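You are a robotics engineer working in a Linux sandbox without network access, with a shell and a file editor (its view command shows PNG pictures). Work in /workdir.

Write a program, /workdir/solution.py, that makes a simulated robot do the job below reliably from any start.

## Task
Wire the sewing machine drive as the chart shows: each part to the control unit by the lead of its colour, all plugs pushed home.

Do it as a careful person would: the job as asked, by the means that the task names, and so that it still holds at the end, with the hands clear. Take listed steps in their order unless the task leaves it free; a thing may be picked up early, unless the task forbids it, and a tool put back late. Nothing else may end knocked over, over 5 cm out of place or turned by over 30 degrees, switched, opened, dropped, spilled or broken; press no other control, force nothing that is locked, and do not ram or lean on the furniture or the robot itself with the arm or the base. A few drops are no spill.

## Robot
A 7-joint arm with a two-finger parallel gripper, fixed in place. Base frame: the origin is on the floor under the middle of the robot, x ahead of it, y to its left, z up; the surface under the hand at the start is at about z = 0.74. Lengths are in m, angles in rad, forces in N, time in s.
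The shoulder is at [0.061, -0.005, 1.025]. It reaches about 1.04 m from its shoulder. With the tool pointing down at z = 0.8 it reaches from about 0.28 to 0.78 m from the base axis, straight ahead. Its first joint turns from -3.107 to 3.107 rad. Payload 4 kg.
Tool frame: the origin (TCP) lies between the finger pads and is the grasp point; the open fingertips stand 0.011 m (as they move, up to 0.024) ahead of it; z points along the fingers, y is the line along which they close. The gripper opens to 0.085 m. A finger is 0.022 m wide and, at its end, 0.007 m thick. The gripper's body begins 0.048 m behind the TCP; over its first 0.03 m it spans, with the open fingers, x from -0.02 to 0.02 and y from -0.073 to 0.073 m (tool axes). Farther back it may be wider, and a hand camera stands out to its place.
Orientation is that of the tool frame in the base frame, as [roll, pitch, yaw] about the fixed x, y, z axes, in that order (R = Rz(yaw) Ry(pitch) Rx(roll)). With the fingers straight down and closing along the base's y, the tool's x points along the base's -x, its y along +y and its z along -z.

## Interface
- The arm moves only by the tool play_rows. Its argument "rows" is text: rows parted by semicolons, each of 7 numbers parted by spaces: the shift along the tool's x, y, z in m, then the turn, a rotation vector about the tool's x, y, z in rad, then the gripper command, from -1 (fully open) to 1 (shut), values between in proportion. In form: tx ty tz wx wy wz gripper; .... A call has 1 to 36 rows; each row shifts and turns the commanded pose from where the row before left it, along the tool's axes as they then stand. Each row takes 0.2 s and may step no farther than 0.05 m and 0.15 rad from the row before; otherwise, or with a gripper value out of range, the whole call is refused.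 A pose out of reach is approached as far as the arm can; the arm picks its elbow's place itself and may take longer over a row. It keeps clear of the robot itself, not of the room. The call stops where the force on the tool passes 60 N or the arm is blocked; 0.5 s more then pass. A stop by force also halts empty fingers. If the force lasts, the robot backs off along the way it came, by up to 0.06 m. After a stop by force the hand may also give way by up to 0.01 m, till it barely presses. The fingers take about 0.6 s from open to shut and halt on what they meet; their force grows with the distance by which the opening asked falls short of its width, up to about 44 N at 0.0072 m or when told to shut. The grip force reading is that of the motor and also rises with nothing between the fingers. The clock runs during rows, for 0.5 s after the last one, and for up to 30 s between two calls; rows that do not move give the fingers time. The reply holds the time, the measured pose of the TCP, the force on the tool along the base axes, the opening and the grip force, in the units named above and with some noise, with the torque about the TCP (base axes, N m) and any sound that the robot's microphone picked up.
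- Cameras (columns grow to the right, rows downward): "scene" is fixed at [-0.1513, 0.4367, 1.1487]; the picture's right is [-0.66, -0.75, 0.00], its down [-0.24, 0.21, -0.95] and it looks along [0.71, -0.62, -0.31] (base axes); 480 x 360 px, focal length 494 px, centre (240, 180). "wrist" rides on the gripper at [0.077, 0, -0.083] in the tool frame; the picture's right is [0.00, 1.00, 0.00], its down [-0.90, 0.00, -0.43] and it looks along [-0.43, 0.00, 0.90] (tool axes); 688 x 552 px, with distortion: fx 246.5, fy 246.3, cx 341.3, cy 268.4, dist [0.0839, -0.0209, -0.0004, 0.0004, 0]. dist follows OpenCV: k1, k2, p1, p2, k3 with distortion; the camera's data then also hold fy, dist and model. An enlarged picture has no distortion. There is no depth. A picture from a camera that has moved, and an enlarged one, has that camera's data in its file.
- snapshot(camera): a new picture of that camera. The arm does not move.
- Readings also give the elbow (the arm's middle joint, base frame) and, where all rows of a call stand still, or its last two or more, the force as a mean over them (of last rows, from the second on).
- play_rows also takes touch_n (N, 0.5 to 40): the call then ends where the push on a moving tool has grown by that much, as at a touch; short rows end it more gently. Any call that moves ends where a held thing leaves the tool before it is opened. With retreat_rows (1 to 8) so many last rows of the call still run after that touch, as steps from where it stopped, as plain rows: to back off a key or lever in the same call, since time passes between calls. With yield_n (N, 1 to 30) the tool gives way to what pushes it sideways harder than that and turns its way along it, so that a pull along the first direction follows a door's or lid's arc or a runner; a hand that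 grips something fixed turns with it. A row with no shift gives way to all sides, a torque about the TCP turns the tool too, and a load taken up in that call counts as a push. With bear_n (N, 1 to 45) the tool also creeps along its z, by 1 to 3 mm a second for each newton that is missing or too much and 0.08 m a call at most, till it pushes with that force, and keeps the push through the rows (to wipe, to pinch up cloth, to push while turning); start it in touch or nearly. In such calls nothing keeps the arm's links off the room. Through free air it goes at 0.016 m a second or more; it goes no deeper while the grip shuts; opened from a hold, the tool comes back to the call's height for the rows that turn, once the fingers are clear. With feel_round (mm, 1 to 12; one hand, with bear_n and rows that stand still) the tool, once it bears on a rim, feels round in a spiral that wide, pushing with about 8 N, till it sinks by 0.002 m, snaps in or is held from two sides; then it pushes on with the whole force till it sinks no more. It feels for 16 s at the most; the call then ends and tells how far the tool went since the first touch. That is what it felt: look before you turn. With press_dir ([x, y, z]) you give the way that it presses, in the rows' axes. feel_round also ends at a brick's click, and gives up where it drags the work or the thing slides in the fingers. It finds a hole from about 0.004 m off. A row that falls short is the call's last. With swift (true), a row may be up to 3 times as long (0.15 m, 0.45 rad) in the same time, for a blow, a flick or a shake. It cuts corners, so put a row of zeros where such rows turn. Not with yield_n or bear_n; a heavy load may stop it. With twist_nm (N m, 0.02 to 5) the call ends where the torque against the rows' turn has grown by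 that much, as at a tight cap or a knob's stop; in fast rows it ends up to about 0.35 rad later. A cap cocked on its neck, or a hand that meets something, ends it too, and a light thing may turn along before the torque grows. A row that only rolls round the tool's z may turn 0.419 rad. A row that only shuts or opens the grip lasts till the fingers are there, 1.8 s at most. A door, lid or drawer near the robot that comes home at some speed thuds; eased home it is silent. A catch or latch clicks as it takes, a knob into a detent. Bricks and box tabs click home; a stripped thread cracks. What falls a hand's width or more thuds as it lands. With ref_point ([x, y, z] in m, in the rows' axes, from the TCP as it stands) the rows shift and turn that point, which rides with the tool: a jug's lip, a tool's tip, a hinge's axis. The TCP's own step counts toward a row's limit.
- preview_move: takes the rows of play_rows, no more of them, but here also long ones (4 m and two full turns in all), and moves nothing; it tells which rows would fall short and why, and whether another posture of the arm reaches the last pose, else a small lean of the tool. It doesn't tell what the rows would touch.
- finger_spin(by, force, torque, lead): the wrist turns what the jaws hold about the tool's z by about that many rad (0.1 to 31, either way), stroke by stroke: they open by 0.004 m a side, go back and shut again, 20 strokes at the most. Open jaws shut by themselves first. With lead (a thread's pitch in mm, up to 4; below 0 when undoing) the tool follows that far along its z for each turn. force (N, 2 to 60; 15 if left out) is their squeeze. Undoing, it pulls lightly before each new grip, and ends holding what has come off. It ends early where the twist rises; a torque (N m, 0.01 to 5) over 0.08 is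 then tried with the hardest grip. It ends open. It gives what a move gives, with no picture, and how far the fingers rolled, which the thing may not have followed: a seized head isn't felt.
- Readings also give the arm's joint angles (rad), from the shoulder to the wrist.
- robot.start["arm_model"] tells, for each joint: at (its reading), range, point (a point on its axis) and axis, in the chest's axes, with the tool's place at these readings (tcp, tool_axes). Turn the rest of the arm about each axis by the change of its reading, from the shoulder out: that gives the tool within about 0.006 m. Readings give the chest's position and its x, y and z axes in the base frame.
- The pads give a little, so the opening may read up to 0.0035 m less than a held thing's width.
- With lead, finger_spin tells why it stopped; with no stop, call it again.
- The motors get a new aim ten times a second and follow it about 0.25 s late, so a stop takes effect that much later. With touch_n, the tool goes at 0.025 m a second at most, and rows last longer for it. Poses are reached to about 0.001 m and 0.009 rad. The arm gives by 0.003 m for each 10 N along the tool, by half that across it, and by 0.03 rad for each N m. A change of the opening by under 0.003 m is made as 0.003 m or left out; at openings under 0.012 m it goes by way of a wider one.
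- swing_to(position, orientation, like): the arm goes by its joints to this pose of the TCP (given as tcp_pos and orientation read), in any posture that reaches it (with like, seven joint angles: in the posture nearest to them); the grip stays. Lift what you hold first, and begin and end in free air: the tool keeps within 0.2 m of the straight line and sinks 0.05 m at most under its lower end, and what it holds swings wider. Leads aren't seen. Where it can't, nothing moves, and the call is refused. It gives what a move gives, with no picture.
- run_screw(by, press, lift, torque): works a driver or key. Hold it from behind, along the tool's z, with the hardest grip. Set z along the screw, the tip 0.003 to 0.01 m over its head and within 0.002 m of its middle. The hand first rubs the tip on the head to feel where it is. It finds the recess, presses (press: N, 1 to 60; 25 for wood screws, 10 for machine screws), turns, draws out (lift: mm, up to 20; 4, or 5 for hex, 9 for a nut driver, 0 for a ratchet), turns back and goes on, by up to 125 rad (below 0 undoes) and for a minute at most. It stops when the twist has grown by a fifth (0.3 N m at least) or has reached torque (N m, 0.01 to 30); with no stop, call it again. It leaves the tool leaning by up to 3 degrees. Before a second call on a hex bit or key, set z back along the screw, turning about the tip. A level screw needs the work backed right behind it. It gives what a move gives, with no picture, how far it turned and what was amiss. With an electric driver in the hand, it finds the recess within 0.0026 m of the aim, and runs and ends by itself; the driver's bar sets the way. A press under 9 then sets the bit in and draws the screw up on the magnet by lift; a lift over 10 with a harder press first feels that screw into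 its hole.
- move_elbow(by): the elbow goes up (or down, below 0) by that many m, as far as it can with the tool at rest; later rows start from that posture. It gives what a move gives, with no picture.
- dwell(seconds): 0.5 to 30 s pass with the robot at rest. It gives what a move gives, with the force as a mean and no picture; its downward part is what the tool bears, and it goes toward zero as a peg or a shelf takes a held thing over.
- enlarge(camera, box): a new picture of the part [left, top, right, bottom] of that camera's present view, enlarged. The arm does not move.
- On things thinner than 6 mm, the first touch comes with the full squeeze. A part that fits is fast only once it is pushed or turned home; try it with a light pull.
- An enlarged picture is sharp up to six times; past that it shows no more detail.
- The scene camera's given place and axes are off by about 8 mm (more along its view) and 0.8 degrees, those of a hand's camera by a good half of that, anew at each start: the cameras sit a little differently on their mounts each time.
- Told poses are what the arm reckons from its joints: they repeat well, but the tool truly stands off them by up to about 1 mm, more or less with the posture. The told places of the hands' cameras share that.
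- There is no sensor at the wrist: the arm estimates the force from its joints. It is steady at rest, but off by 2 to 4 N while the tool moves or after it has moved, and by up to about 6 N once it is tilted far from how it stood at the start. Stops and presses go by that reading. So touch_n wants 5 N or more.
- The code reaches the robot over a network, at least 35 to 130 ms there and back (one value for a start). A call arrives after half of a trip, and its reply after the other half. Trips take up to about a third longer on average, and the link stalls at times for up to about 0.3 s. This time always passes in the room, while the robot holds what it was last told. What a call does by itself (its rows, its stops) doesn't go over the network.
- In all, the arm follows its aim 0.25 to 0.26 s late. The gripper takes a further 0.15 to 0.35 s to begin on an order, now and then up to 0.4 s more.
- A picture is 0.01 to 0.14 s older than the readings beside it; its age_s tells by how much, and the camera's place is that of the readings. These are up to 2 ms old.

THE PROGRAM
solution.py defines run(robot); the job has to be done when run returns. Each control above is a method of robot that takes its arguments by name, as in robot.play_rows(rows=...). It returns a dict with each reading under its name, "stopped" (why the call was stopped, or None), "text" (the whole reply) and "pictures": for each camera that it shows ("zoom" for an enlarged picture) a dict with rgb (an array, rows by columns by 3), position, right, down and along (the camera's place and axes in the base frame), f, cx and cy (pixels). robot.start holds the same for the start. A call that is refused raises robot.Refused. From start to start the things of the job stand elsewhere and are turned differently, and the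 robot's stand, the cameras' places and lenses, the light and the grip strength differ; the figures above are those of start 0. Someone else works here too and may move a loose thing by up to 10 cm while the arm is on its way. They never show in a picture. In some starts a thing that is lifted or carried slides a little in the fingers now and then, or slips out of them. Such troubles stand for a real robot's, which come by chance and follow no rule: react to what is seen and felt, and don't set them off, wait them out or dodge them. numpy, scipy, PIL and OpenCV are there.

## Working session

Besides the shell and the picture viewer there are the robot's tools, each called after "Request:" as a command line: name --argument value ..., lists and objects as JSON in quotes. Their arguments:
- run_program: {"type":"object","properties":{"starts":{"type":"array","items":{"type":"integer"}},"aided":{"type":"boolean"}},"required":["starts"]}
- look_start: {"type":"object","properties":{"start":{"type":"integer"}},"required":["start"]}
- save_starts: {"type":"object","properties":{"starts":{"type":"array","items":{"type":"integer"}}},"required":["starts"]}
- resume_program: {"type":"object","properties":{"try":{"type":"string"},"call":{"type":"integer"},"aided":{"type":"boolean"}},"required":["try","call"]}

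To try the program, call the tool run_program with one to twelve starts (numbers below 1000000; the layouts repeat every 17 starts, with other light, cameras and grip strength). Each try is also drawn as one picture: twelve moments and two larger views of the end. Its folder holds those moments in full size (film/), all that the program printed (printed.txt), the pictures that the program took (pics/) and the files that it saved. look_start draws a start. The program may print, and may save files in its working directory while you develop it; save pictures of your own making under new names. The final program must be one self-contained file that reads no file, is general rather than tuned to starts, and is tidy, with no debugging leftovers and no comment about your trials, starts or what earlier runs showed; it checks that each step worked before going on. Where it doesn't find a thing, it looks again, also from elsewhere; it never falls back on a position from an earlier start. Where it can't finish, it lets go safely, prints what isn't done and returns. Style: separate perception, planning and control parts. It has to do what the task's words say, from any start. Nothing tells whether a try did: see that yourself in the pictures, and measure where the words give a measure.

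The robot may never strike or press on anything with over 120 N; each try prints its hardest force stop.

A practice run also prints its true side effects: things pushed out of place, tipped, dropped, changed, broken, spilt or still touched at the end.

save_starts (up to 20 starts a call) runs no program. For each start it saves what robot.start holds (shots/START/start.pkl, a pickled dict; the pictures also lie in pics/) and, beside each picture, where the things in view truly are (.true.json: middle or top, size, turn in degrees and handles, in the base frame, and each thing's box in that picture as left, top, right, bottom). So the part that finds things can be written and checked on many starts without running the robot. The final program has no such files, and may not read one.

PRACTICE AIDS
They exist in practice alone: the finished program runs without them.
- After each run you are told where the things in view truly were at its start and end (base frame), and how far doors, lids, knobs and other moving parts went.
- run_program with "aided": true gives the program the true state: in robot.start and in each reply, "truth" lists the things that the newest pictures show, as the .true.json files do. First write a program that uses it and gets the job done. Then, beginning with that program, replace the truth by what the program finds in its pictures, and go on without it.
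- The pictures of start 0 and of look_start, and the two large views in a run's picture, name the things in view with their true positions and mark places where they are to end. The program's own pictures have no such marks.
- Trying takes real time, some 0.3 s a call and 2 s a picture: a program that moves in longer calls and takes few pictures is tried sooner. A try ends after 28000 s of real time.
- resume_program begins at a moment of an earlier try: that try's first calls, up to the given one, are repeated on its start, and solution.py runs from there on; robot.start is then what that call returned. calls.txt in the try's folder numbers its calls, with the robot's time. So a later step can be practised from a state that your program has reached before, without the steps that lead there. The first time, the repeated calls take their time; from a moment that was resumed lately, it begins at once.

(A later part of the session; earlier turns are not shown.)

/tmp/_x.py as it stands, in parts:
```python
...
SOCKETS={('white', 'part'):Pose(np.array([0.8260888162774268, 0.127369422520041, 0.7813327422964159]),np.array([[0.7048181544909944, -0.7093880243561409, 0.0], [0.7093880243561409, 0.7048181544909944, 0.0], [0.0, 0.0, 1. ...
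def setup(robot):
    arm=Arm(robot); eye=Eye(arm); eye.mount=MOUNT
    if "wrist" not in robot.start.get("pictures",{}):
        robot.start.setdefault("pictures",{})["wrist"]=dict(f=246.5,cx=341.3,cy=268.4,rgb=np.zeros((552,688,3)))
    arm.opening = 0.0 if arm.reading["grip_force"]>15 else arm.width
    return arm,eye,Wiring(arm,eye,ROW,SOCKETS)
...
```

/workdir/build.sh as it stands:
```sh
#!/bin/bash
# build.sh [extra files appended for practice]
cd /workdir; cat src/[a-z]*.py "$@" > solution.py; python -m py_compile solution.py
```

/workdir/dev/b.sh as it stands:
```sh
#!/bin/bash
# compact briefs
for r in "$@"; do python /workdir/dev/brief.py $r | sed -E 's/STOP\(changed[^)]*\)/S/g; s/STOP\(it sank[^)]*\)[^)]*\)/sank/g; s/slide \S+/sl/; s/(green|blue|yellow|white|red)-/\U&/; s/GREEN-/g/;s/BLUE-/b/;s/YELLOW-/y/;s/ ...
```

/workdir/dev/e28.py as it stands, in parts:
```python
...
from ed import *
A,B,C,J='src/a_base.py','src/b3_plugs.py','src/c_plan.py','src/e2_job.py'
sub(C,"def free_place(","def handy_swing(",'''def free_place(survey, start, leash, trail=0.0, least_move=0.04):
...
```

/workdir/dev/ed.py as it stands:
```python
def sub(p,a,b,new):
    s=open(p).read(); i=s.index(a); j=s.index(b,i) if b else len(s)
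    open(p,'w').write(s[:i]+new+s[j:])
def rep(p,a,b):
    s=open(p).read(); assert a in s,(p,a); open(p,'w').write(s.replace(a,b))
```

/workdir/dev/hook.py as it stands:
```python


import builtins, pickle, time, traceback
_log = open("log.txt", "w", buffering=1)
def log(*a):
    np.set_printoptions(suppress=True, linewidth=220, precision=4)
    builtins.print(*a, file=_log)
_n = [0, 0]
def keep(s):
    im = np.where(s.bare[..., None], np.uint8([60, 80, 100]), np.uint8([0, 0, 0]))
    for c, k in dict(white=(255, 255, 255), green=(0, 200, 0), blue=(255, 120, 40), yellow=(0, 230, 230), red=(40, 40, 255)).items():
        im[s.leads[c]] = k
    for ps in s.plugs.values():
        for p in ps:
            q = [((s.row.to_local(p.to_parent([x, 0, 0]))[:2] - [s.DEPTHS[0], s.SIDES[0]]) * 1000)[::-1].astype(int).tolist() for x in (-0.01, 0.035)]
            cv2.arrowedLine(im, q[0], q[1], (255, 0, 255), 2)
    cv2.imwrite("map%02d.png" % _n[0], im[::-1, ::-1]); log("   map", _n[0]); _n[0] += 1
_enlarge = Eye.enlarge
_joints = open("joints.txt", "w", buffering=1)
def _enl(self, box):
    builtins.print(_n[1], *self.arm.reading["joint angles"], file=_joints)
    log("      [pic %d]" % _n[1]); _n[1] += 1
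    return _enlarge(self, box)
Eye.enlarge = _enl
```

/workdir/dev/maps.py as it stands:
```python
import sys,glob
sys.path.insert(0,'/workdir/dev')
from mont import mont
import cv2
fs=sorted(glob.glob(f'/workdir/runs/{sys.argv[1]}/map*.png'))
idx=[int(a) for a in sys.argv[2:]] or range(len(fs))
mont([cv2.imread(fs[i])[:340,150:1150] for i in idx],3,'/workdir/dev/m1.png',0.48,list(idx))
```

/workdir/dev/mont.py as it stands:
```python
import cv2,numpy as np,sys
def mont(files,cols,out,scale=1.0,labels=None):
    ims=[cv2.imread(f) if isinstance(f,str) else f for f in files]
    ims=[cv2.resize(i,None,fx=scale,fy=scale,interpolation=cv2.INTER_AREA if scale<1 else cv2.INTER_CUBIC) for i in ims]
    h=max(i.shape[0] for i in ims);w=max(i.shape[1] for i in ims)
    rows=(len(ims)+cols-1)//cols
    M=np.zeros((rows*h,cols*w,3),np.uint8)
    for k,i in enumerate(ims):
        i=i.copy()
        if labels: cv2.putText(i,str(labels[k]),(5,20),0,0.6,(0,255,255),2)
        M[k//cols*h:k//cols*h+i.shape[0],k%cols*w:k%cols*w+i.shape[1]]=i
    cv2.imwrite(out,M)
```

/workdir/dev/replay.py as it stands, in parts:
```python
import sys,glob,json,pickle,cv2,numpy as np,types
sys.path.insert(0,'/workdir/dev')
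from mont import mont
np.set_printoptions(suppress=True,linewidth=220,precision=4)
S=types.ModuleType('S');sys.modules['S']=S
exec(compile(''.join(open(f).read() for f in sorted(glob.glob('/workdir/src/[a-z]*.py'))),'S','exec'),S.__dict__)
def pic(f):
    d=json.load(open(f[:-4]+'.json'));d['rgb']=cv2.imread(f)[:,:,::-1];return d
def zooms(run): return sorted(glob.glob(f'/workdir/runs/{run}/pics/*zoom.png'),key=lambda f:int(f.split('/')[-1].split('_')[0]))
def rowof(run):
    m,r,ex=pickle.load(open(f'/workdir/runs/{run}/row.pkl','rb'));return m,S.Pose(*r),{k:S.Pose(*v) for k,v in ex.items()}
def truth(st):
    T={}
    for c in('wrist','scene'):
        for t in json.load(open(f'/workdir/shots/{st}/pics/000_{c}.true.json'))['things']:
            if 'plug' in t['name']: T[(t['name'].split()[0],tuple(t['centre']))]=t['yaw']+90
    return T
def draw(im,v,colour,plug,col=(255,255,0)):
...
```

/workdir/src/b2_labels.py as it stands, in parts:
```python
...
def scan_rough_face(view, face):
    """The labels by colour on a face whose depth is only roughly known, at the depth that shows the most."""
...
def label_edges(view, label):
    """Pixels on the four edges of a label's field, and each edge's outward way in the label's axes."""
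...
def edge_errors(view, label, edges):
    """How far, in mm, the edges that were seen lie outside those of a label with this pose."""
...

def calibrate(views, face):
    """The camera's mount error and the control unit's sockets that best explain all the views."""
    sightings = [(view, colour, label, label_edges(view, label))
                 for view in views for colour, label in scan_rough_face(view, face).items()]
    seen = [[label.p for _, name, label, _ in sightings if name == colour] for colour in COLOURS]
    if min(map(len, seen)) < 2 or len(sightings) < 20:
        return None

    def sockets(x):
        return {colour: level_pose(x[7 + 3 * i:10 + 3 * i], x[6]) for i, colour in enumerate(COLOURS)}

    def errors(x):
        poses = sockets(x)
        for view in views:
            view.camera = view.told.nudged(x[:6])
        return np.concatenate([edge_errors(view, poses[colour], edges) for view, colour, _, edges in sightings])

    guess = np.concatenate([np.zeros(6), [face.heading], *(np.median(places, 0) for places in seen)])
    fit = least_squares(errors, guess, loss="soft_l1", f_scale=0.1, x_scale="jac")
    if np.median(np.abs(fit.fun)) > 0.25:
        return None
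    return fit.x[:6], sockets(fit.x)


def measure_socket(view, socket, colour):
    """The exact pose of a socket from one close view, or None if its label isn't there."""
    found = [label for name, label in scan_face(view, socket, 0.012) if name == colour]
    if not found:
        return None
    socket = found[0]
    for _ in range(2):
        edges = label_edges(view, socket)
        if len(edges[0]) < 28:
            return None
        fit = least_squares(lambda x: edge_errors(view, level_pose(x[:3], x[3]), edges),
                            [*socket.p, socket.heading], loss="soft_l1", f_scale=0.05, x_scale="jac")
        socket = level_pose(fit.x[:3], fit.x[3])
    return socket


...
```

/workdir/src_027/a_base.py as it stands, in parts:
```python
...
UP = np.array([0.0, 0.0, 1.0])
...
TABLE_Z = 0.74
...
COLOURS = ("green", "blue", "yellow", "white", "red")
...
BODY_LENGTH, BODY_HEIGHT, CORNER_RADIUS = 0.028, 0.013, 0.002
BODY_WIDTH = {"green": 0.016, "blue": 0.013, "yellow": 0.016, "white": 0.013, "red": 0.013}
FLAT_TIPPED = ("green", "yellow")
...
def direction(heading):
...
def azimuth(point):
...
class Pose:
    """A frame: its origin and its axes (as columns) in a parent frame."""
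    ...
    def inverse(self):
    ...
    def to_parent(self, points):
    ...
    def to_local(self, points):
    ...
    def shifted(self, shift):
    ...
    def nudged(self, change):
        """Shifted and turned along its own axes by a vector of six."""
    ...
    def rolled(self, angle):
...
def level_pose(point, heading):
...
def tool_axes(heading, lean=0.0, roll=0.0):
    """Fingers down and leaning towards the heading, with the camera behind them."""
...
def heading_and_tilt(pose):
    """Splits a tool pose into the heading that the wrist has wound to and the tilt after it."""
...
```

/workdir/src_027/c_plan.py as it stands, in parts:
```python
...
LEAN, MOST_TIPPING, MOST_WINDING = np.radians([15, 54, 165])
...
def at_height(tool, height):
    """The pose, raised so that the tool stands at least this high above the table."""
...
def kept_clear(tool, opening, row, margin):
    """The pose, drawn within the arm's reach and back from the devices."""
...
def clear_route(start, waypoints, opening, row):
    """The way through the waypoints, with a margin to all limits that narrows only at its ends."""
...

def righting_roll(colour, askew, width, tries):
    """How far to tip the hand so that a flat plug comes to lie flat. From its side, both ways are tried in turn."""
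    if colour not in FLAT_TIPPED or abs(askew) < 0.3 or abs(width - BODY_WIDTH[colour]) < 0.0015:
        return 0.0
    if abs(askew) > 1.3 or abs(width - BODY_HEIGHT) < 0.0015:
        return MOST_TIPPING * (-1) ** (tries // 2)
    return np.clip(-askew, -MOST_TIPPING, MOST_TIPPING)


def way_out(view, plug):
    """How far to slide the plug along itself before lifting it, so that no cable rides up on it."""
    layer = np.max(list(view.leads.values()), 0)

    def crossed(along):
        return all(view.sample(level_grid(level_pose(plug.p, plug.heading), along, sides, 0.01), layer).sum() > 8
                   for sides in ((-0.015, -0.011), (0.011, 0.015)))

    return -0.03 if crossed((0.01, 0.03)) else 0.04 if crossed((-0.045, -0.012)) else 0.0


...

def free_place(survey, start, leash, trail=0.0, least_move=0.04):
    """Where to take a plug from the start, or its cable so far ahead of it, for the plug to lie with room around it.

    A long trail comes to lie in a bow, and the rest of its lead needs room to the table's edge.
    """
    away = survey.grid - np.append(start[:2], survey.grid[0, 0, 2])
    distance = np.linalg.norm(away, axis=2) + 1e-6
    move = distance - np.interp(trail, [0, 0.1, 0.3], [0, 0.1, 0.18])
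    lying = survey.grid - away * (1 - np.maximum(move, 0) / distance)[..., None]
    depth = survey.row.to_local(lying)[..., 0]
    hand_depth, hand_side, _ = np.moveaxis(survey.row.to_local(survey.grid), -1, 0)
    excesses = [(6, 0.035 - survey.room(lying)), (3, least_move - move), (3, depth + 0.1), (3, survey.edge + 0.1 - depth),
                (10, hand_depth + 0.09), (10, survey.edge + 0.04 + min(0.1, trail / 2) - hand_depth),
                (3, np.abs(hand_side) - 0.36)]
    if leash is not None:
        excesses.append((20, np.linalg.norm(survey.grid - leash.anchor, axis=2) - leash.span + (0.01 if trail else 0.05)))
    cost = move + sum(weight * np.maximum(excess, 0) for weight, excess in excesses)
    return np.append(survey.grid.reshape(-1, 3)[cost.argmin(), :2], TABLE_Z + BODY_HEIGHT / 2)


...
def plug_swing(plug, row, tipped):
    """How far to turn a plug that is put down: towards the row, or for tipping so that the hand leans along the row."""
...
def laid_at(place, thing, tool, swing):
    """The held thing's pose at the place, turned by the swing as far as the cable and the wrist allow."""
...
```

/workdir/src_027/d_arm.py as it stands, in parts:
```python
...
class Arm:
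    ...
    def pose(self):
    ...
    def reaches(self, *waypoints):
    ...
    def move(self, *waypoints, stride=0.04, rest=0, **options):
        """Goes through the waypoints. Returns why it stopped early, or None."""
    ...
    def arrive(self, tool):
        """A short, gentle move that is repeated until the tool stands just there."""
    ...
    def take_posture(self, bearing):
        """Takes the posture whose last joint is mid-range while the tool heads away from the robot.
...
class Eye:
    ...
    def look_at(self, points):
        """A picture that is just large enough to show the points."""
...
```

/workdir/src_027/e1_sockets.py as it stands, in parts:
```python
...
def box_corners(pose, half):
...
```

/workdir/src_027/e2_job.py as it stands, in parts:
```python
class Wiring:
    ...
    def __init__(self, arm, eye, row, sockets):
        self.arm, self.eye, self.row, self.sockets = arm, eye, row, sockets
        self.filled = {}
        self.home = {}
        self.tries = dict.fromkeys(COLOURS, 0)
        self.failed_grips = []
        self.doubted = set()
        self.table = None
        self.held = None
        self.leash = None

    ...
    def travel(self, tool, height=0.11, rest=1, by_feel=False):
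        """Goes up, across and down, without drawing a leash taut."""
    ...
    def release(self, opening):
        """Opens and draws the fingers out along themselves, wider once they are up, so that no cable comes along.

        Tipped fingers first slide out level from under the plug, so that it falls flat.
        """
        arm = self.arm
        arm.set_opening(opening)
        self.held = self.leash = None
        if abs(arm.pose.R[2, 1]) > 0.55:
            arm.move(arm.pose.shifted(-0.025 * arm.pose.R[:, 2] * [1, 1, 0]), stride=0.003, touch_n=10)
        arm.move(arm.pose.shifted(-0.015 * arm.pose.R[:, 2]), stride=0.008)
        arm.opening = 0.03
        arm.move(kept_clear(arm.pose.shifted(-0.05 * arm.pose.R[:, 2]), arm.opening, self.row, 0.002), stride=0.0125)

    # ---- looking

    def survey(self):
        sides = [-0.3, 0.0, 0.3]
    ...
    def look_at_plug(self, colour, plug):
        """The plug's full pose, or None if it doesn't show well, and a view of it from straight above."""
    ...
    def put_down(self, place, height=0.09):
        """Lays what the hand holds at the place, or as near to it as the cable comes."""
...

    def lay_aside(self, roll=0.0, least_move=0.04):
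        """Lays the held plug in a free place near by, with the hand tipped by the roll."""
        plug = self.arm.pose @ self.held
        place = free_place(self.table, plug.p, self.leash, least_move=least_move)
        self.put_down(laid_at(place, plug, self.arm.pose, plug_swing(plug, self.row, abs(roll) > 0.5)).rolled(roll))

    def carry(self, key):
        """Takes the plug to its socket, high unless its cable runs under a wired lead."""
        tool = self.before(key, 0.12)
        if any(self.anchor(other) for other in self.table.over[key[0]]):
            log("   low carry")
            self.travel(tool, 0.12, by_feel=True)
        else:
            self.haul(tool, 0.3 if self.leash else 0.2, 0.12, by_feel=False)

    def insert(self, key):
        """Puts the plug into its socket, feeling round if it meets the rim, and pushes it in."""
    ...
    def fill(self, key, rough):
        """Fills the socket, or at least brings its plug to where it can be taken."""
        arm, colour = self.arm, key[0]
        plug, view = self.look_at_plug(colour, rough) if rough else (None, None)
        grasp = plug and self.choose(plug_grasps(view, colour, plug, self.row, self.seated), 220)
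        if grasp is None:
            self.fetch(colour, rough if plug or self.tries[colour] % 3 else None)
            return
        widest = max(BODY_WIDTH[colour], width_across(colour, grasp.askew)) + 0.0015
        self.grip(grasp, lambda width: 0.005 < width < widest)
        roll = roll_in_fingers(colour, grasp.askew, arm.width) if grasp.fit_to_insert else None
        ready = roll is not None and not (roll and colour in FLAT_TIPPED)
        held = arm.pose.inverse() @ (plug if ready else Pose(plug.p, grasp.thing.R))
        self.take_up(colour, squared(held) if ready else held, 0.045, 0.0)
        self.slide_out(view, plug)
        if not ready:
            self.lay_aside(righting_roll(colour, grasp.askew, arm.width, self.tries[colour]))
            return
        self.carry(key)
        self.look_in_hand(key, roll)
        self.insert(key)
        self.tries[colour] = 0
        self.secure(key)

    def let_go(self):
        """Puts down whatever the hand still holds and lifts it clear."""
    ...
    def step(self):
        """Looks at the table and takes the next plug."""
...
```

```bash
cd /workdir && python - <<'E'
import sys; sys.path.insert(0,'dev')
from ed import *
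p='src/b2_labels.py'
sub(p,'def calibrate(','def measure_socket(','''def calibrate(views, face):
    """The camera's mount error and the control unit's sockets that best explain all the views, or None.

    The labels stand in one level line. In each view the arm may stand a little off its told place.
    """
    sightings = [(view, colour, label, label_edges(view, label))
                 for view in views for colour, label in scan_rough_face(view, face).items()]
    sides = [[face.to_local(label.p)[1] for _, name, label, _ in sightings if name == colour] for colour in COLOURS]
    if min(map(len, sides)) < 2 or len(sightings) < 20:
        return None

    def sockets(x):
        line = level_pose(face.to_parent([x[6], 0, x[7]]), face.heading + x[8])
        return {colour: line.shifted(side * line.R[:, 1]) for colour, side in zip(COLOURS, x[9:14])}

    def misfits(x):
        poses = sockets(x)
        for view, shift in zip(views, x[14:].reshape(-1, 3)):
            view.camera = view.told.nudged(x[:6]).shifted(0.0005 * shift)
        return np.concatenate([edge_errors(view, poses[colour], edges) for view, colour, _, edges in sightings])

    def errors(x):
        misfit = misfits(x) / 0.05
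        return np.append(0.4 * misfit / (1 + misfit ** 2) ** 0.25, x[14:])

    guess = np.concatenate([np.zeros(9), [np.median(places) for places in sides], np.zeros(3 * len(views))])
    best = least_squares(errors, guess, x_scale="jac", max_nfev=60).x
    return (best[:6], sockets(best)) if np.median(np.abs(misfits(best))) < 0.15 else None


''')
E
cd dev && sed -i "s/if ref: out+=.*/out+=[(r[0]*1000).round(1),'z%.4f'%mid[2]]/" t23.py && python t23.py $(ls ../runs | grep -E '^02[3-7]_')
```

```text
023_start1 2 55555555 1.5s face off [-3.  1. -1.] -0.5 [-0.2 -5.2  4.2 -7.9 -5.6  4.3] z0.7814
023_start10 2 55555555 2.6s face off [-8. -7. -0.] -0.2 [-1.1 -2.7  4.3 -0.2 -8.   2. ] z0.7816
023_start2 2 55545555 2.3s face off [ 7. -6. -0.] -0.6 [-2.8  2.2  3.8 -5.2 -1.9  7.8] z0.7815
023_start3 2 55555555 1.3s face off [ 3. -3. -1.] -0.7 [ 1.1  2.8  1.3  2.5 -5.6  6.4] z0.7810
023_start4 2 55555555 1.7s face off [-1.  2.  0.] -0.1 [ 1.5 -0.4 -1.8  1.1 -1.5 -0.3] z0.7822
023_start7 2 55555555 2.2s face off [4. 4. 1.] -0.0 [ 3.7  2.8 -5.4  0.5 -0.6 -1.6] z0.7828
024_start12 2 55555555 1.3s face off [ 4.  1. -0.] -0.2 [ 0.1  2.1 -2.4 -6.6  5.1  3.2] z0.7817
024_start14 2 55555555 2.1s face off [-9. -5. -1.] 1.0 [ -4.3   0.8   7.3   3.1   6.3 -15.1] z0.7812
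024_start15 2 55555555 1.6s face off [ 2. -2. -0.] -0.1 [-2.7  4.6 -2.3  2.9 -4.  -1.7] z0.7817
024_start5 2 55545455 2.2s face off [-6. -7. -0.] -0.0 [-3.  -0.6  6.4  1.8 -2.  -2.2] z0.7816
024_start6 2 55555555 1.3s face off [-1. -4.  0.] -0.3 [ 0.3 -2.6 10.3 -3.   3.4  3.4] z0.7824
024_start9 2 55545555 1.7s face off [ 0. -4. -1.] 0.4 [-0.4  1.3 -1.5 -2.5 -7.4 -5. ] z0.7814
025_start11 2 55545555 1.8s face off [ 8. -3.  1.] 0.8 [-1.   5.1  2.6 -6.4  1.3 -8.2] z0.7825
025_start12 2 55555555 1.3s face off [ 4.  2. -1.] -0.2 [ 0.   1.9 -2.3 -6.4  5.6  3.4] z0.7815
025_start16 2 55545555 1.7s face off [ 2. -1. -1.] 1.2 [ 0.4  0.7  0.7 -6.4  1.8 -8.6] z0.7813
025_start5 2 55545455 2.2s face off [-6. -7. -0.] -0.0 [-3.1 -0.6  6.6  1.7 -1.9 -2.5] z0.7815
025_start8 2 55555555 2.0s face off [-3.  2. -0.] 0.3 [-1.7 -1.9 -8.4 -2.1 -3.2 -4.1] z0.7815
025_start9 2 55545555 1.4s face off [ 0. -4. -1.] 0.5 [-0.4  1.3 -1.5 -2.5 -7.5 -4.9] z0.7815
026_start11 2 55545555 1.9s face off [ 8. -3.  0.] 0.8 [-0.6  4.7  3.  -6.8  1.1 -8.4] z0.7821
026_start12 2 55555555 1.5s face off [ 4.  2. -0.] -0.2 [ 0.1  2.1 -2.4 -6.7  5.5  3.7] z0.7817
026_start3 2 55555555 1.5s face off [ 3. -3. -1.] -0.7 [ 1.1  2.9  1.3  2.5 -5.5  6.3] z0.7810
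026_start4 2 55555555 1.4s face off [-1.  2. -0.] -0.0 [ 1.5 -0.5 -1.6  1.3 -1.6 -0.1] z0.7820
027_start51 2 55555555 1.5s face off [ 3. -5. -0.] 0.1 [-2.6  0.6  0.7 -2.3 -3.1 -2.9] z0.7816
027_start52 2 55555555 1.4s face off [-4.  5. -1.] -0.2 [ 5.  -1.8 -3.1 -1.5  2.   1.9] z0.7811
027_start53 2 55555555 2.7s face off [ 8. -1. -0.] -0.1 [  1.7   0.4  -2.  -10.8  -0.4   5.5] z0.7819
027_start56 2 55545555 2.5s face off [-8. -6. -0.] -0.8 [ 1.4 -2.9 14.   7.1  1.9  4.5] z0.7817
027_start57 2 55555555 1.4s face off [ 1.  1. -2.] 0.1 [ 3.9  0.8  1.  -1.6 -5.4 -3. ] z0.7802
027_start58 2 55555555 1.5s face off [-3. -1. -1.] -0.3 [-6.6 -2.4 -6.6 -2.3  1.8  4.9] z0.7814
```

```bash
cd /workdir && dev/b.sh 027_start58 | cut -c1-2500; cat dev/rolls.py; python dev/rolls.py 027; cat dev/mkx.py; ls dev
```

```text
== 027_start58;m0p25 gu g132 F26s 0.2 |;m1p33 gp IND110 put;m2p38 gp IND110 put;m3p43 gp IND110 put;m4p48 gp IND110 put;m5p53 gp IND110 put;m6p58 gp IND153 put;m7p63 gp IND110 put;m8p68 gp IND110 put;m9p73 rp C(0.136,0.024,h0.002) IND36 put;m10p80 ru C(0.116,0.024,h0.007) IND5 put;m11p87 gp g1 sl F31s 0.1 |;m12p95 wu g0 low feel F20s 0.1 |;m13p103 wp g0 low F28s 0.3 |;m14p111 ru meas0.31 C(0.141,0.013,h0.002) IND35 put;m15p118 bp g3 F38s 0.4 |;m16p126 bu g0 F31s 0.2 |;m17p134 rp g74 [p135]!something is in the fingers';m18p139 ru g0 low F30s 0.5 |;m19p147 rp g6 F29s 0.1 |;m20p155 yp C(0.088,0.024,h0.002) IND15 put;m21p162 yp g4 STOP(it sank and bears again, or is) feel F23s 0.2 |;m22p170 yu g119 F27s 0.8 F43 B7.6 0.7 | 0.3 | 0.1 | 0.3 | 0.5 | 0.8 F33 B7.2 0.4 | 0.8 | 0.2 | 0.2 | 0.3 | 0.3 |;
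import sys,re,glob
for f in sorted(sum([glob.glob(f'/workdir/runs/{p}*/log.txt') for p in sys.argv[1:]],[])):
    seq={'green':[],'yellow':[]}; cur=None
    for l in open(f):
        m=re.match(r'\s+measure (green|yellow) \[(.*?)\] \[(.*?)\] \[(.*?)\]',l)
        if m:
            cur=m.group(1); r=float(m.group(4).split()[0]); seq[cur].append('%d'%round(r%180 if r%180<160 else r%180-180)); continue
        if l.startswith('STEP'): cur=None
        if cur:
            m=re.match(r'\s+width (\S+)',l)
            if m: seq[cur][-1]+='(w%.0f)'%float(m.group(1))
            if 'RESULT' in l: seq[cur][-1]+='#'; cur=None
    for c,s in seq.items():
        if any(abs(int(re.match(r'-?\d+',x).group()))>17 for x in s): print(f.split('/')[-2],c,*s)
027_start51 green 0(w16)# 90(w13) 135(w20) -20(w16)#
027_start51 yellow 0(w4) 0(w16)# 0(w2) 0(w4) 90(w13) 90(w13) 90(w13) 90(w13) 13(w13) 88(w13) 91(w13) 92(w13) 83(w13) 90(w13) 90(w13) 90(w13) 72(w4) 78(w2) 90(w13) 90(w13) 90(w13) 90(w13) 90(w13) 90(w13) 90(w13) 90(w13) 77(w13) 79(w13) 75(w13) 76(w13) 80(w13)
027_start52 green 0(w3) 90(w13) 0 0 0(w16)# 0(w16)#
027_start58 green 1(w16)# 90(w13) 90(w13) 90(w13) 91(w13) 90(w13) 90(w13) 90(w13) 90(w13) 0(w16)#
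# mkx.py RUN FILE : builds solution.py = sources + hook + saved sockets of RUN + FILE
import sys,pickle,subprocess,numpy as np
run,f=sys.argv[1:3]
m,r,ex=pickle.load(open(f'/workdir/runs/{run}/row.pkl','rb'))
L=lambda a:'np.array(%r)'%(np.asarray(a).tolist(),)
lens=pickle.load(open('/workdir/shots/%s/start.pkl'%(int(run.split('start')[1]) if int(run.split('start')[1])<37 else 0),'rb'))['pictures']['wrist']
s='\nMOUNT=%s\nROW=Pose(%s,%s)\nSOCKETS={%s}\n'%(L(m),L(r[0]),L(r[1]),','.join('%r:Pose(%s,%s)'%(k,L(v[0]),L(v[1])) for k,v in ex.items()))
s+='''
def setup(robot):
    arm=Arm(robot); eye=Eye(arm); eye.mount=MOUNT
    if "wrist" not in robot.start.get("pictures",{}):
        robot.start.setdefault("pictures",{})["wrist"]=dict(f=%r,cx=%r,cy=%r,rgb=np.zeros((552,688,3)))
    arm.opening = 0.0 if arm.reading["grip_force"]>15 else arm.width
    return arm,eye,Wiring(arm,eye,ROW,SOCKETS)
'''%(float(lens['f']),float(lens['cx']),float(lens['cy']))
open('/tmp/_x.py','w').write(s+' '.join('%s;'%a for a in sys.argv[3:])+'\n')
subprocess.run(['/workdir/build.sh','dev/hook.py','/tmp/_x.py',f])
b.sh
brief.py
cal1.py
cal2.py
e26.py
e27.py
e28.py
ed.py
geo1.py
hook.py
jplot.py
kin.py
kin2.py
kin3.py
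lib0.py
m1.png
m2.png
m3.png
maps.py
mkx.py
mont.py
plug1.py
pp.py
replay.py
rolls.py
show.sh
t1.py
t10.py
t11.py
t12.py
t13.py
t14.py
t15.py
t16.py
t17.py
t18.py
t2.py
t20.py
t21.py
t22.py
t23.py
t24.py
t25.py
t3.py
t4.py
t5.py
t6.py
t7.py
t8.py
t9.py
x1.py
x2.py
```

```bash
cd /workdir && cat dev/x2.py; dev/b.sh 027_start51 | cut -c1-1800; grep -n "enlarge" runs/027_start51/calls.txt | sed -n '128,136p' | cut -c1-100;  grep -n "enlarge" runs/027_start58/calls.txt | sed -n '30,34p' | cut -c1-100; python dev/maps.py 027_start51 17 19 22 25 30 36
```

```text
def trace(arm, goal, socket, f0, name=""):
    r = arm.reading
    log("  ", name, ((arm.pose.p - goal.p) @ socket.R * 1000).round(1), np.degrees(socket.R.T @ goal.R @ turn_between(goal.R, arm.pose.R)).round(1), ((arm.force - f0) @ socket.R).round(0), "w %.1f" % (arm.width * 1000), "SNAP" * arm.snaps)

def behind_pose(socket, gap, lean, roll):
    R = tool_axes(socket.heading, lean, roll)
    corner = socket.to_parent([-gap - BODY_LENGTH - 0.003, 0, 0])
    return Pose(corner - R @ [-0.011, 0, 0.0215], R)

def push2(arm, goal, socket, f0, most=46, step=0.003):
    way = socket.R[:, 0]; asked = np.zeros(6); s0 = arm.snaps; after = 0
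    for _ in range(16):
        load = arm.force - f0
        side = load - way * (load @ way)
        d = np.append(step * way + SIDE * side, ROT * arm.pose.R @ turn_between(arm.pose.R, goal.R))
        asked += d
        if arm.move(Pose(arm.pose.p + d[:3], turn(d[3:]) @ arm.pose.R), rest=2):
            asked[:] = 0; trace(arm, goal, socket, f0, "stopped"); return
        trace(arm, goal, socket, f0)
        after += arm.snaps > s0
        if -(arm.force - f0) @ way > most or after > 2: break
    log("asked", asked)
    return asked

def run(robot):
  arm, eye, w = setup(robot)
  for KEY, GAP, LEANX, ROLL in JOBS:
    socket = SOCKETS[KEY]
    arm.snaps = 0
    log(KEY, w.gap_at(KEY))
    tool = behind_pose(socket, GAP, np.radians(LEANX), np.radians(ROLL))
    arm.opening = 0.02
    w.travel(tool.shifted(-0.025 * tool.R[:, 2]), 0.1)
    log(arm.arrive(tool), arm.reading["joint angles"])
    f0 = arm.force; p0 = arm.pose
    arm.set_opening(0.0)
    trace(arm, tool, socket, f0, "shut")
    asked = push2(arm, tool, socket, f0)
    eye.look_at(box_corners(seated_pose(socket), [0.035, 0.025, 0.01]))
    if asked is not None:
        back = arm.pose.p - p0.p - asked[:3]
        arm.move(Pose(arm.pose.p + back, turn(-asked[3:]) @ arm.pose.R), stride=0.01, rest=2)
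    trace(arm, tool, socket, f0, "eased")
    w.release(0.02)
    log(w.gap_at(KEY))
== 027_start51;m0p25 gu g2 STOP(it sank and bears again, or is) feel F37s 0.0 |;m1p33 gp IND144 put;m2p38 gp IND154 put;m3p43 gp g6 F30s 0.5 |;m4p51 rp C(0.260,0.024,h0.002) IND48 put;m5p58 ru g0 F35s -0.0 |;m6p66 rp g49 sl feel F25s 0.1 |;m7p74 wu IND129 put;m8p79 wu g49 sl feel F37s 0.1 |;m9p87 wp g82 sl low [p90]held0.50,4.4,2 [p90]!the plug isn't in the finger put;m10p94 wp g0 feel F30s 0.2 |;m11p102 bp g0 F27s 0.0 |;m12p110 bu g120 sl [p113]held0.56,3.8,4 STOP(it sank and bears again, or is) feel F38s 0.6 |;m13p118 yu C(0.088,0.024,h0.002) IND37 put;m14p125 yp g0 sl F31s 0.6 |;m15p133 yu C(0.088,0.024,h0.006) IND24 put S low S;m16p140 yu C(0.116,0.024,h0.002) IND18 put;m17p147 yu IND110 put;m18p152 yu IND110 put;m19p157 yu IND110 put STOP(out of reach ) [p158]!out of reach STOP(out of reach ) STOP(out of reach ) STOP(out of reach );m20p162 yu IND110 put STOP(out of reach ) POSTURE;m21p167 yu meas0.41 IND118 put;m22p172 yu IND127 sl put STOP(out of reach ) low STOP(out of reach ) STOP(out of reach ) STOP(out of reach ) STOP(out of reach ) [p173]!out of reach STOP(out of reach ) STOP(out of reach ) STOP(out of reach );m23p177 yu IND110 put STOP(out of reach ) [p178]!out of reach STOP(out of reach ) STOP(out of reach ) STOP(out of reach );m24p182 yu IND110 put STOP(out of reach ) STOP(out of reach );m25p187 yu IND178 sl put;m26p192 yu IND110 put STOP(out of reach ) low STOP(out of reach ) STOP(out of reach ) STOP(out of reach ) STOP(out of reach ) [p193]!out of reach STOP(out of reach ) STOP(out of reach ) STOP(out of reach );m27p197 yu IND110 put STOP(out of reach ) STOP(out of reach ) [p198]!out of reach STOP(out of reach ) STOP(out of reach ) STOP(out of reach );m28p202 yu IND126 put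 STOP(out of reach ) STOP(out of reach );m29p207 yu C(0.140,0.024,h0.002) IND16 put
569:569 1109.2 s enlarge
571:571 1113.1 s enlarge
590:590 1139.0 s enlarge
592:592 1142.2 s enlarge
594:594 1145.7 s enlarge
596:596 1149.1 s enlarge
599:599 1154.4 s enlarge
602:602 1157.0 s enlarge
605:605 1161.3 s enlarge
96:96 131.9 s enlarge
98:98 135.7 s enlarge
100:100 139.2 s enlarge
102:102 142.6 s enlarge
105:105 148.2 s enlarge
```

View /workdir/dev/m1.png

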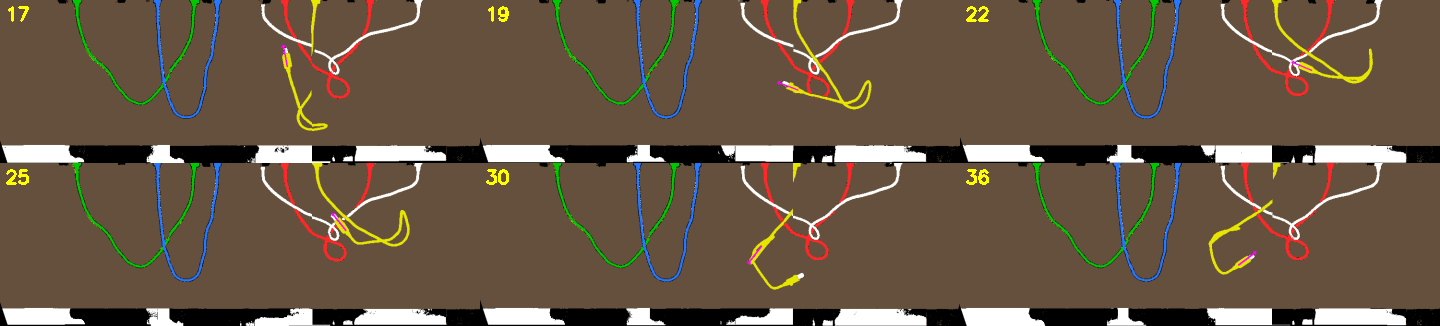

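```bash
cd /workdir && python - <<'E'
import sys; sys.path.insert(0,'dev')
from ed import *
p='src/c_plan.py'
sub(p,'def righting_roll(','def way_out(','''def righting_rolls(colour, askew, width, side):
    """Ways to tip the hand so that a flat plug comes to lie flat, best first. One on its edge may go to either side."""
    if colour not in FLAT_TIPPED or abs(askew) < 0.3 or abs(width - BODY_WIDTH[colour]) < 0.0015:
        return []
    if abs(askew) > 1.3 or abs(width - BODY_HEIGHT) < 0.0015:
        return [MOST_TIPPING * side * share for share in (1, 0.85, -1, -0.85)]
    return [np.clip(-askew, -MOST_TIPPING, MOST_TIPPING) * share for share in (1, 0.7)]


''')
rep(p,'def free_place(survey, start, leash, trail=0.0, least_move=0.04):','def free_place(survey, start, leash, trail=0.0, least_move=0.04, least_span=0.0):')
rep(p,'''        excesses.append((20, np.linalg.norm(survey.grid - leash.anchor, axis=2) - leash.span + (0.01 if trail else 0.05)))
''','''        span = np.linalg.norm(survey.grid - leash.anchor, axis=2)
        excesses += [(20, span - leash.span + (0.01 if trail else 0.05)), (5, least_span - span)]
''')
p='src/e2_job.py'
sub(p,'    def lay_aside(','    def carry(','''    def lay_aside(self, rolls=(), least_move=0.04):
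        """Lays the held plug in a free place, with the hand tipped by the first of the rolls that it can reach.

        A bend that stands upright keeps a plug on its edge, so for tipping the lead is drawn out.
        """
        arm = self.arm
        plug = arm.pose @ self.held
        place = free_place(self.table, plug.p, self.leash, least_move=least_move, least_span=0.3 * bool(rolls))
        for roll in (*rolls, 0.0):
            laid = laid_at(place, plug, arm.pose, plug_swing(plug, self.row, bool(rolls))).rolled(roll)
            tool = kept_clear(laid @ self.held.inverse(), arm.width, self.row, 0.008)
            if not roll or arm.reaches(at_height(arm.pose, 0.09), at_height(tool, 0.09), tool):
                break
        self.put_down(laid)

''')
rep(p,'''            self.lay_aside(righting_roll(colour, grasp.askew, arm.width, self.tries[colour]))
''','''            self.tipping_side *= -1
            self.lay_aside(righting_rolls(colour, grasp.askew, arm.width, self.tipping_side))
''')
rep(p,'''        self.doubted = set()
''','''        self.doubted = set()
        self.tipping_side = 1
''')
rep(p,'''        if abs(arm.pose.R[2, 1]) > 0.55:
            arm.move(''','''        tipped = abs(arm.pose.R[2, 1]) > 0.55
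        if tipped:
            arm.move(''')
rep(p,'''arm.opening, self.row, 0.002), stride=0.0125)
''','''arm.opening, self.row, 0.002), stride=0.0125)
        if tipped:
            upright = Pose(arm.pose.p + 0.06 * UP, tool_axes(heading_and_tilt(arm.pose)[0]))
            arm.move(*clear_route(arm.pose, [kept_clear(upright, arm.opening, self.row, 0.01)], arm.opening, self.row))
''')
E
grep -n "enlarge" runs/027_start51/calls.txt | sed -n '143,148p' | cut -c1-100; sed -n 20,40p runs/027_start51/log.txt | head -3; cat dev/x1.py | head -30
cat > dev/x3.py <<'E'
def run(robot):
    arm, eye, w = setup(robot)
    for key in SOCKETS:
        if key in FILLED:
            w.filled[key] = SOCKETS[key]; w.home[key] = 0.0005
    for _ in range(STEPS):
        try:
            w.step()
        except (Setback, ValueError, IndexError, robot.Refused) as setback:
            log("   SETBACK", setback, "" if isinstance(setback, Setback) else traceback.format_exc())
            w.let_go()
            if "out of reach" in str(setback):
                arm.take_posture(azimuth(w.row.p))
        if GOAL in w.filled: break
    w.survey()
E
```

```text
636:636 1212.8 s enlarge
638:638 1214.8 s enlarge
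652:652 1248.4 s enlarge
654:654 1251.9 s enlarge
656:656 1255.5 s enlarge
659:659 1260.9 s enlarge
      [pic 19]
      [pic 20]
      [pic 21]

def run(robot):
    arm = Arm(robot)
    arm.opening = 0.0
    h = np.radians(44.82)
    R = turn(UP * h)
    base = arm.pose
    tip = 0.013 if arm.width > 0.0145 else 0.010
    base = Pose(base.p + R @ [0.022, 0, 0], tool_axes(h, LEAN))   # tip at the face
    def arrive(p):
        for _ in range(3):
            arm.move(p, stride=0.01, rest=1)
            if np.linalg.norm(arm.pose.p - p.p) < 0.00025: break
    def rel(): return (arm.pose.p - base.p) @ R * 1000
    for y, z in [(0,0),(0,1),(0,2),(0,3),(0,-1),(0,-2),(0,-3),(1,0),(2,0),(3,0),(-1,0),(-2,0),(-3,0)]:
        arrive(base.shifted(R @ [-0.004, y/1000, z/1000]))
        f0 = arm.force; s = rel()
        arm.move(arm.pose.shifted(R @ [0.011, 0, 0]), stride=0.004, rest=2)
        log((y, z), s.round(1), rel().round(1), ((arm.force - f0) @ R).round(1), "snap" in arm.reading["text"])
        arm.move(arm.pose.shifted(R @ [-0.012, 0, 0]), stride=0.004, rest=1)
    arrive(base.shifted(R @ [-0.002, 0.002, 0.0025]))
    f0 = arm.force
    d = arm.pose.R.T @ R[:, 0]
    arm.move(arm.pose, rest=2, bear_n=28, press_dir=d.tolist(), feel_round=4)
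    log(rel().round(1), ((arm.force - f0) @ R).round(1), arm.reading["text"])
```

```bash
cd /workdir && sed -n 648,653p runs/027_start51/calls.txt | cut -c1-80; python dev/mkx.py 027_start51 dev/x3.py "GOAL=('yellow','unit')" "FILLED=[k for k in SOCKETS if k!=GOAL]" "STEPS=5"
```

```text
648 1241.6 s play_rows
649 1242.8 s play_rows
650 1244.4 s play_rows
651 1248.2 s play_rows
652 1248.4 s enlarge
653 1251.8 s play_rows
```

Request:
resume_program --try "027_start51" --call 651

```text
start 51: the program ran to its end; ended at 1487 s after 144 calls; force stops 0; side effects: none; picture: runs/028_start51/film.png
truly, at the start (base frame, m): green lead middle [0.446, -0.425, 0.743]; green plug middle [0.39, -0.296, 0.746], turned 14.0 degrees; green plug middle [0.434, -0.284, 0.746], turned 14.0 degrees; blue lead middle [0.332, -0.365, 0.743]; blue plug middle [0.303, -0.225, 0.746], turned 2.0 degrees; blue plug middle [0.349, -0.224, 0.746], turned 2.0 degrees; yellow lead middle [0.409, -0.016, 0.743]; yellow plug middle [0.369, -0.149, 0.746], turned 166.0 degrees; yellow plug middle [0.413, -0.16, 0.746], turned 166.0 degrees; white lead middle [0.465, 0.156, 0.743]; white plug middle [0.462, 0.017, 0.746], turned -172.0 degrees; white plug middle [0.507, 0.023, 0.746], turned -172.0 degrees; red lead middle [0.542, -0.388, 0.743]; red plug middle [0.493, -0.273, 0.746], turned 35.0 degrees; red plug middle [0.531, -0.246, 0.746], turned 35.0 degrees
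truly, at the end (base frame, m): green lead middle [0.438, 0.081, 0.759]; green plug middle [0.56, 0.204, 0.782], turned -89.0 degrees; green plug middle [0.56, -0.046, 0.782], turned -91.0 degrees; blue lead middle [0.426, -0.022, 0.759]; blue plug middle [0.561, 0.055, 0.782], turned -90.0 degrees; blue plug middle [0.561, -0.088, 0.782], turned -90.0 degrees; yellow lead middle [0.409, -0.19, 0.764]; yellow plug middle [0.417, -0.035, 0.748], turned 43.0 degrees; yellow plug middle [0.56, -0.304, 0.782], turned -92.0 degrees; white lead middle [0.475, -0.332, 0.774]; white plug middle [0.558, -0.495, 0.782], turned 76.0 degrees; white plug middle [0.559, -0.172, 0.782], turned -89.0 degrees; red lead middle [0.449, -0.317, 0.756]; red plug middle [0.559, -0.405, 0.782], turned -91.0 degrees; red plug middle [0.559, -0.214, 0.782], turned -89.0 degrees
```

```bash
cd /workdir; python dev/rolls.py 028; grep -E "put down|stop|SETB|grasp|survey" runs/028_start51/log.txt | cut -c1-170; python dev/maps.py 028_start51 0 1 2 3 4 5
```

```text
028_start51 yellow 90(w13) 71(w13) 90(w13) 90(w13) 90(w13)
survey t=1257 y[(-129,-96,12)] [-0.264, 0.463, -1.009, 1.669, -2.73, -1.236, -0.831]
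   grasp cost 110 direct False open 23 tilt [ -0. -14.   0.] down [ 2. -0.  2.] [ 0.4 -0.3 -0.4]
   put down at [-167.  110.    6.] 11 roll -54
survey t=1308 y[(-150,97,41)] [-1.295, 0.888, -1.122, 1.061, -2.365, -1.58, 0.387]
   grasp cost 110 direct False open 27 tilt [ -0. -14.  -0.] down [0. 0. 1.] [ 0.4 -0.4  0.2]
   put down at [-191.  118.    6.] 23 roll 54
survey t=1354 y[(-198,96,58)] [-1.293, 0.908, -1.143, 1.045, -2.344, -1.604, 0.387]
   grasp cost 110 direct False open 23 tilt [ -0. -13.  -0.] down [ 0.  4. -0.] [-0.3  0.1 -0.2]
   put down at [-151.  108.    6.] 23 roll 54
survey t=1402 y[(-156,96,46)] [-0.325, 0.538, -1.161, 1.667, -2.628, -1.281, -0.937]
   grasp cost 110 direct False open 23 tilt [ -0. -14.  -0.] down [-2. -1. -1.] [-0.7  0.1  0.2]
   put down at [-199.  103.    6.] 23 roll 54
survey t=1443 y[(-206,87,57)] [-0.337, 0.55, -1.183, 1.665, -2.616, -1.29, -0.948]
   grasp cost 111 direct False open 23 tilt [  0. -13.   0.] down [0. 1. 0.] [0.3 0.4 0.4]
   put down at [-151.  107.    6.] 23 roll 54
survey t=1487 y[(-155,93,45)] [-0.339, 0.553, -1.196, 1.662, -2.608, -1.299, -0.956]
```

View /workdir/dev/m1.png

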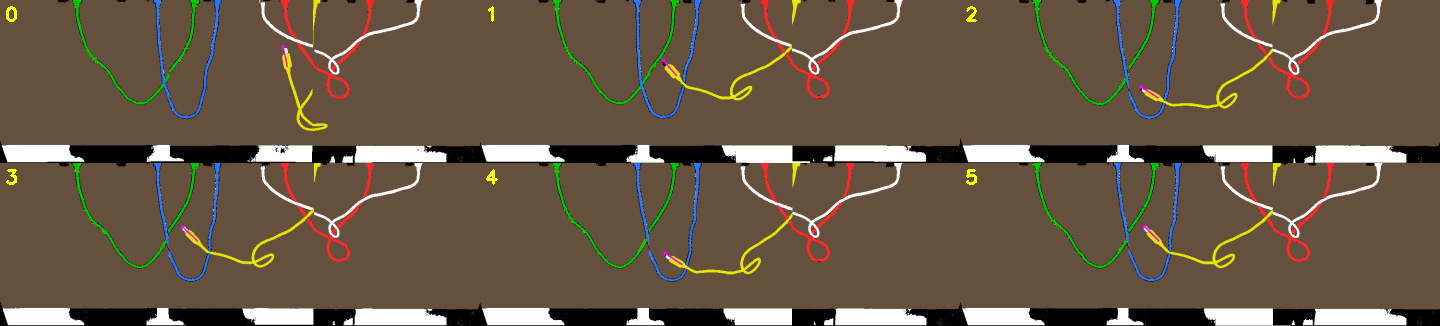

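```bash
cd /workdir && cat > dev/x4.py <<'E'
def run(robot):
    arm, eye, w = setup(robot)
    for key in SOCKETS:
        if key != GOAL:
            w.filled[key] = SOCKETS[key]; w.home[key] = 0.0005
    w.survey()
    rough = w.table.plugs[GOAL[0]][0]
    for way in WAYS:
        plug, view = w.look_at_plug(GOAL[0], rough)
        rough = level_pose(plug.p, plug.heading)
        if way == 0: break
        across = way * direction(plug.heading + np.pi / 2)
        top = np.append(plug.p[:2], TABLE_Z + 0.0135 + 0.024)
        axes = tool_axes(plug.heading)
        a, b = [Pose(top + o * across, axes) for o in (-0.021, 0.014)]
        arm.opening = 0.0
        w.travel(a.shifted(0.025 * UP), 0.09)
        arm.arrive(a.shifted(0.01 * UP))
        log("down", arm.move(a, stride=0.005, rest=1, touch_n=8), (arm.pose.p - a.p) * 1000, arm.width)
        f0 = arm.force
        for s in (0.4, 0.7, 1):
            log("sweep", way, arm.move(Pose(a.p + s * (b.p - a.p), axes), stride=0.004, rest=2, touch_n=8), arm.force - f0)
            eye.look_at(box_corners(rough, [0.035, 0.03, 0.01]))
        arm.move(b.shifted(0.006 * UP), stride=0.002, rest=1)
        eye.look_at(box_corners(rough, [0.035, 0.03, 0.01]))
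        arm.move(b.shifted(0.05 * UP))
        arm.opening = 0.03
E
python dev/mkx.py 027_start51 dev/x4.py "GOAL=('yellow','unit')" "WAYS=[1,-1,-1,1,0]"
```

```text
(no output)
```

Request:
resume_program --try "027_start51" --call 651

```text
start 51: the program crashed; ended at 1338 s after 83 calls; force stops 0; side effects: none; picture: runs/029_start51/film.png
truly, at the start (base frame, m): green lead middle [0.446, -0.425, 0.743]; green plug middle [0.39, -0.296, 0.746], turned 14.0 degrees; green plug middle [0.434, -0.284, 0.746], turned 14.0 degrees; blue lead middle [0.332, -0.365, 0.743]; blue plug middle [0.303, -0.225, 0.746], turned 2.0 degrees; blue plug middle [0.349, -0.224, 0.746], turned 2.0 degrees; yellow lead middle [0.409, -0.016, 0.743]; yellow plug middle [0.369, -0.149, 0.746], turned 166.0 degrees; yellow plug middle [0.413, -0.16, 0.746], turned 166.0 degrees; white lead middle [0.465, 0.156, 0.743]; white plug middle [0.462, 0.017, 0.746], turned -172.0 degrees; white plug middle [0.507, 0.023, 0.746], turned -172.0 degrees; red lead middle [0.542, -0.388, 0.743]; red plug middle [0.493, -0.273, 0.746], turned 35.0 degrees; red plug middle [0.531, -0.246, 0.746], turned 35.0 degrees
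truly, at the end (base frame, m): green lead middle [0.438, 0.08, 0.758]; green plug middle [0.56, 0.205, 0.782], turned -89.0 degrees; green plug middle [0.56, -0.046, 0.782], turned -91.0 degrees; blue lead middle [0.426, -0.016, 0.759]; blue plug middle [0.561, 0.055, 0.782], turned -90.0 degrees; blue plug middle [0.561, -0.088, 0.782], turned -90.0 degrees; yellow lead middle [0.383, -0.275, 0.762]; yellow plug middle [0.449, -0.224, 0.748], turned -134.0 degrees; yellow plug middle [0.56, -0.304, 0.782], turned -92.0 degrees; white lead middle [0.481, -0.327, 0.772]; white plug middle [0.558, -0.495, 0.782], turned 73.0 degrees; white plug middle [0.559, -0.172, 0.782], turned -90.0 degrees; red lead middle [0.448, -0.315, 0.756]; red plug middle [0.559, -0.405, 0.782], turned -91.0 degrees; red plug middle [0.559, -0.214, 0.782], turned -90.0 degrees; wiring chart middle [0.823, -0.114, 0.873], turned -85.0 degrees
Traceback (most recent call last):
  File "solution.py", line 1840, in run
    rough = level_pose(plug.p, plug.heading)
                       ^^^^^^
AttributeError: 'NoneType' object has no attribute 'p'
```

```bash
cd /workdir && grep -vE "^\s+map" runs/029_start51/log.txt | cut -c1-170 | tr '\n' ';' | sed 's/  */ /g'; cat dev/pp.py; python dev/pp.py 029_start51:3,4,7,8,9,10,13,14,15,16,19,20
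```

```text
 [pic 0]; [pic 1]; [pic 2];survey t=1257 y[(-129,-97,11)] [-0.264, 0.463, -1.009, 1.669, -2.73, -1.236, -0.831]; [pic 3]; [pic 4]; measure yellow [0.24 0.22 0.95 0.95] [ 0.4443 -0.2266 0.7479] [90. 0.5 11.5];down None [0.0254 0.0179 0.1 ] 0.0;sweep 1 None [-0.12 -2.45 3.91]; [pic 5];sweep 1 None [ 1.31 -2.69 7.18]; [pic 6]; stop: stopped in row 4: the force on the tool changed by as much as was aske ; ;sweep 1 stopped in row 4: the force on the tool changed by as much as was asked; the commanded pose now lies on the row's line, as far along as the tool got [-0.3 -0.9 -0; [pic 7]; [pic 8]; [pic 9]; [pic 10]; measure yellow [0.26 0.24 0.95 0.95] [ 0.4407 -0.2073 0.7469] [89.7 -0.2 20. ];down None [-0.2994 -0.2682 0.3 ] 0.0;sweep -1 None [-0.24 -0.15 -0.93]; [pic 11];sweep -1 None [-1.08 -0.47 -1.06]; [pic 12];sweep -1 None [-1.06 0.11 -1.97]; [pic 13]; [pic 14]; [pic 15]; [pic 16]; measure yellow [0.26 0.24 0.94 0.94] [ 0.4508 -0.2352 0.7467] [90.1 -0.5 4.7];down None [-0.2534 -0.2499 0.1 ] 0.0;sweep -1 None [-0.94 2.29 -2.91]; [pic 17];sweep -1 None [-2.47 1.88 -0.78]; [pic 18];sweep -1 None [-0.64 2.13 2.64]; [pic 19]; [pic 20]; [pic 21]; [pic 22]; measure yellow [0.28 0.26 0.76 0.75 0.36 0.36 0.76 0.76] [ 0.4544 -0.261 0.747 ] [90.1 -0.3 -5.8];down None [0.1495 0.5642 1.8 ] 0.0;sweep 1 None [-2.98 -4.88 -2.03]; [pic 23];sweep 1 None [-1.89 -5.18 -3.11]; [pic 24];sweep 1 None [-2.62 -3.93 -0.98]; [pic 25]; [pic 26]; [pic 27]; unseen;from replay import *
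# pp.py RUN:idx,idx RUN:idx ... -> dev/m1.png
fs=[];names=[]
for a in sys.argv[1:]:
    run,ii=a.split(':');Z=zooms(run)
    for i in ii.split(','):
        fs.append(Z[int(i)]);names.append(run.split('start')[1]+':'+i)
mont(fs,4,'dev/m1.png',0.55,names)
```

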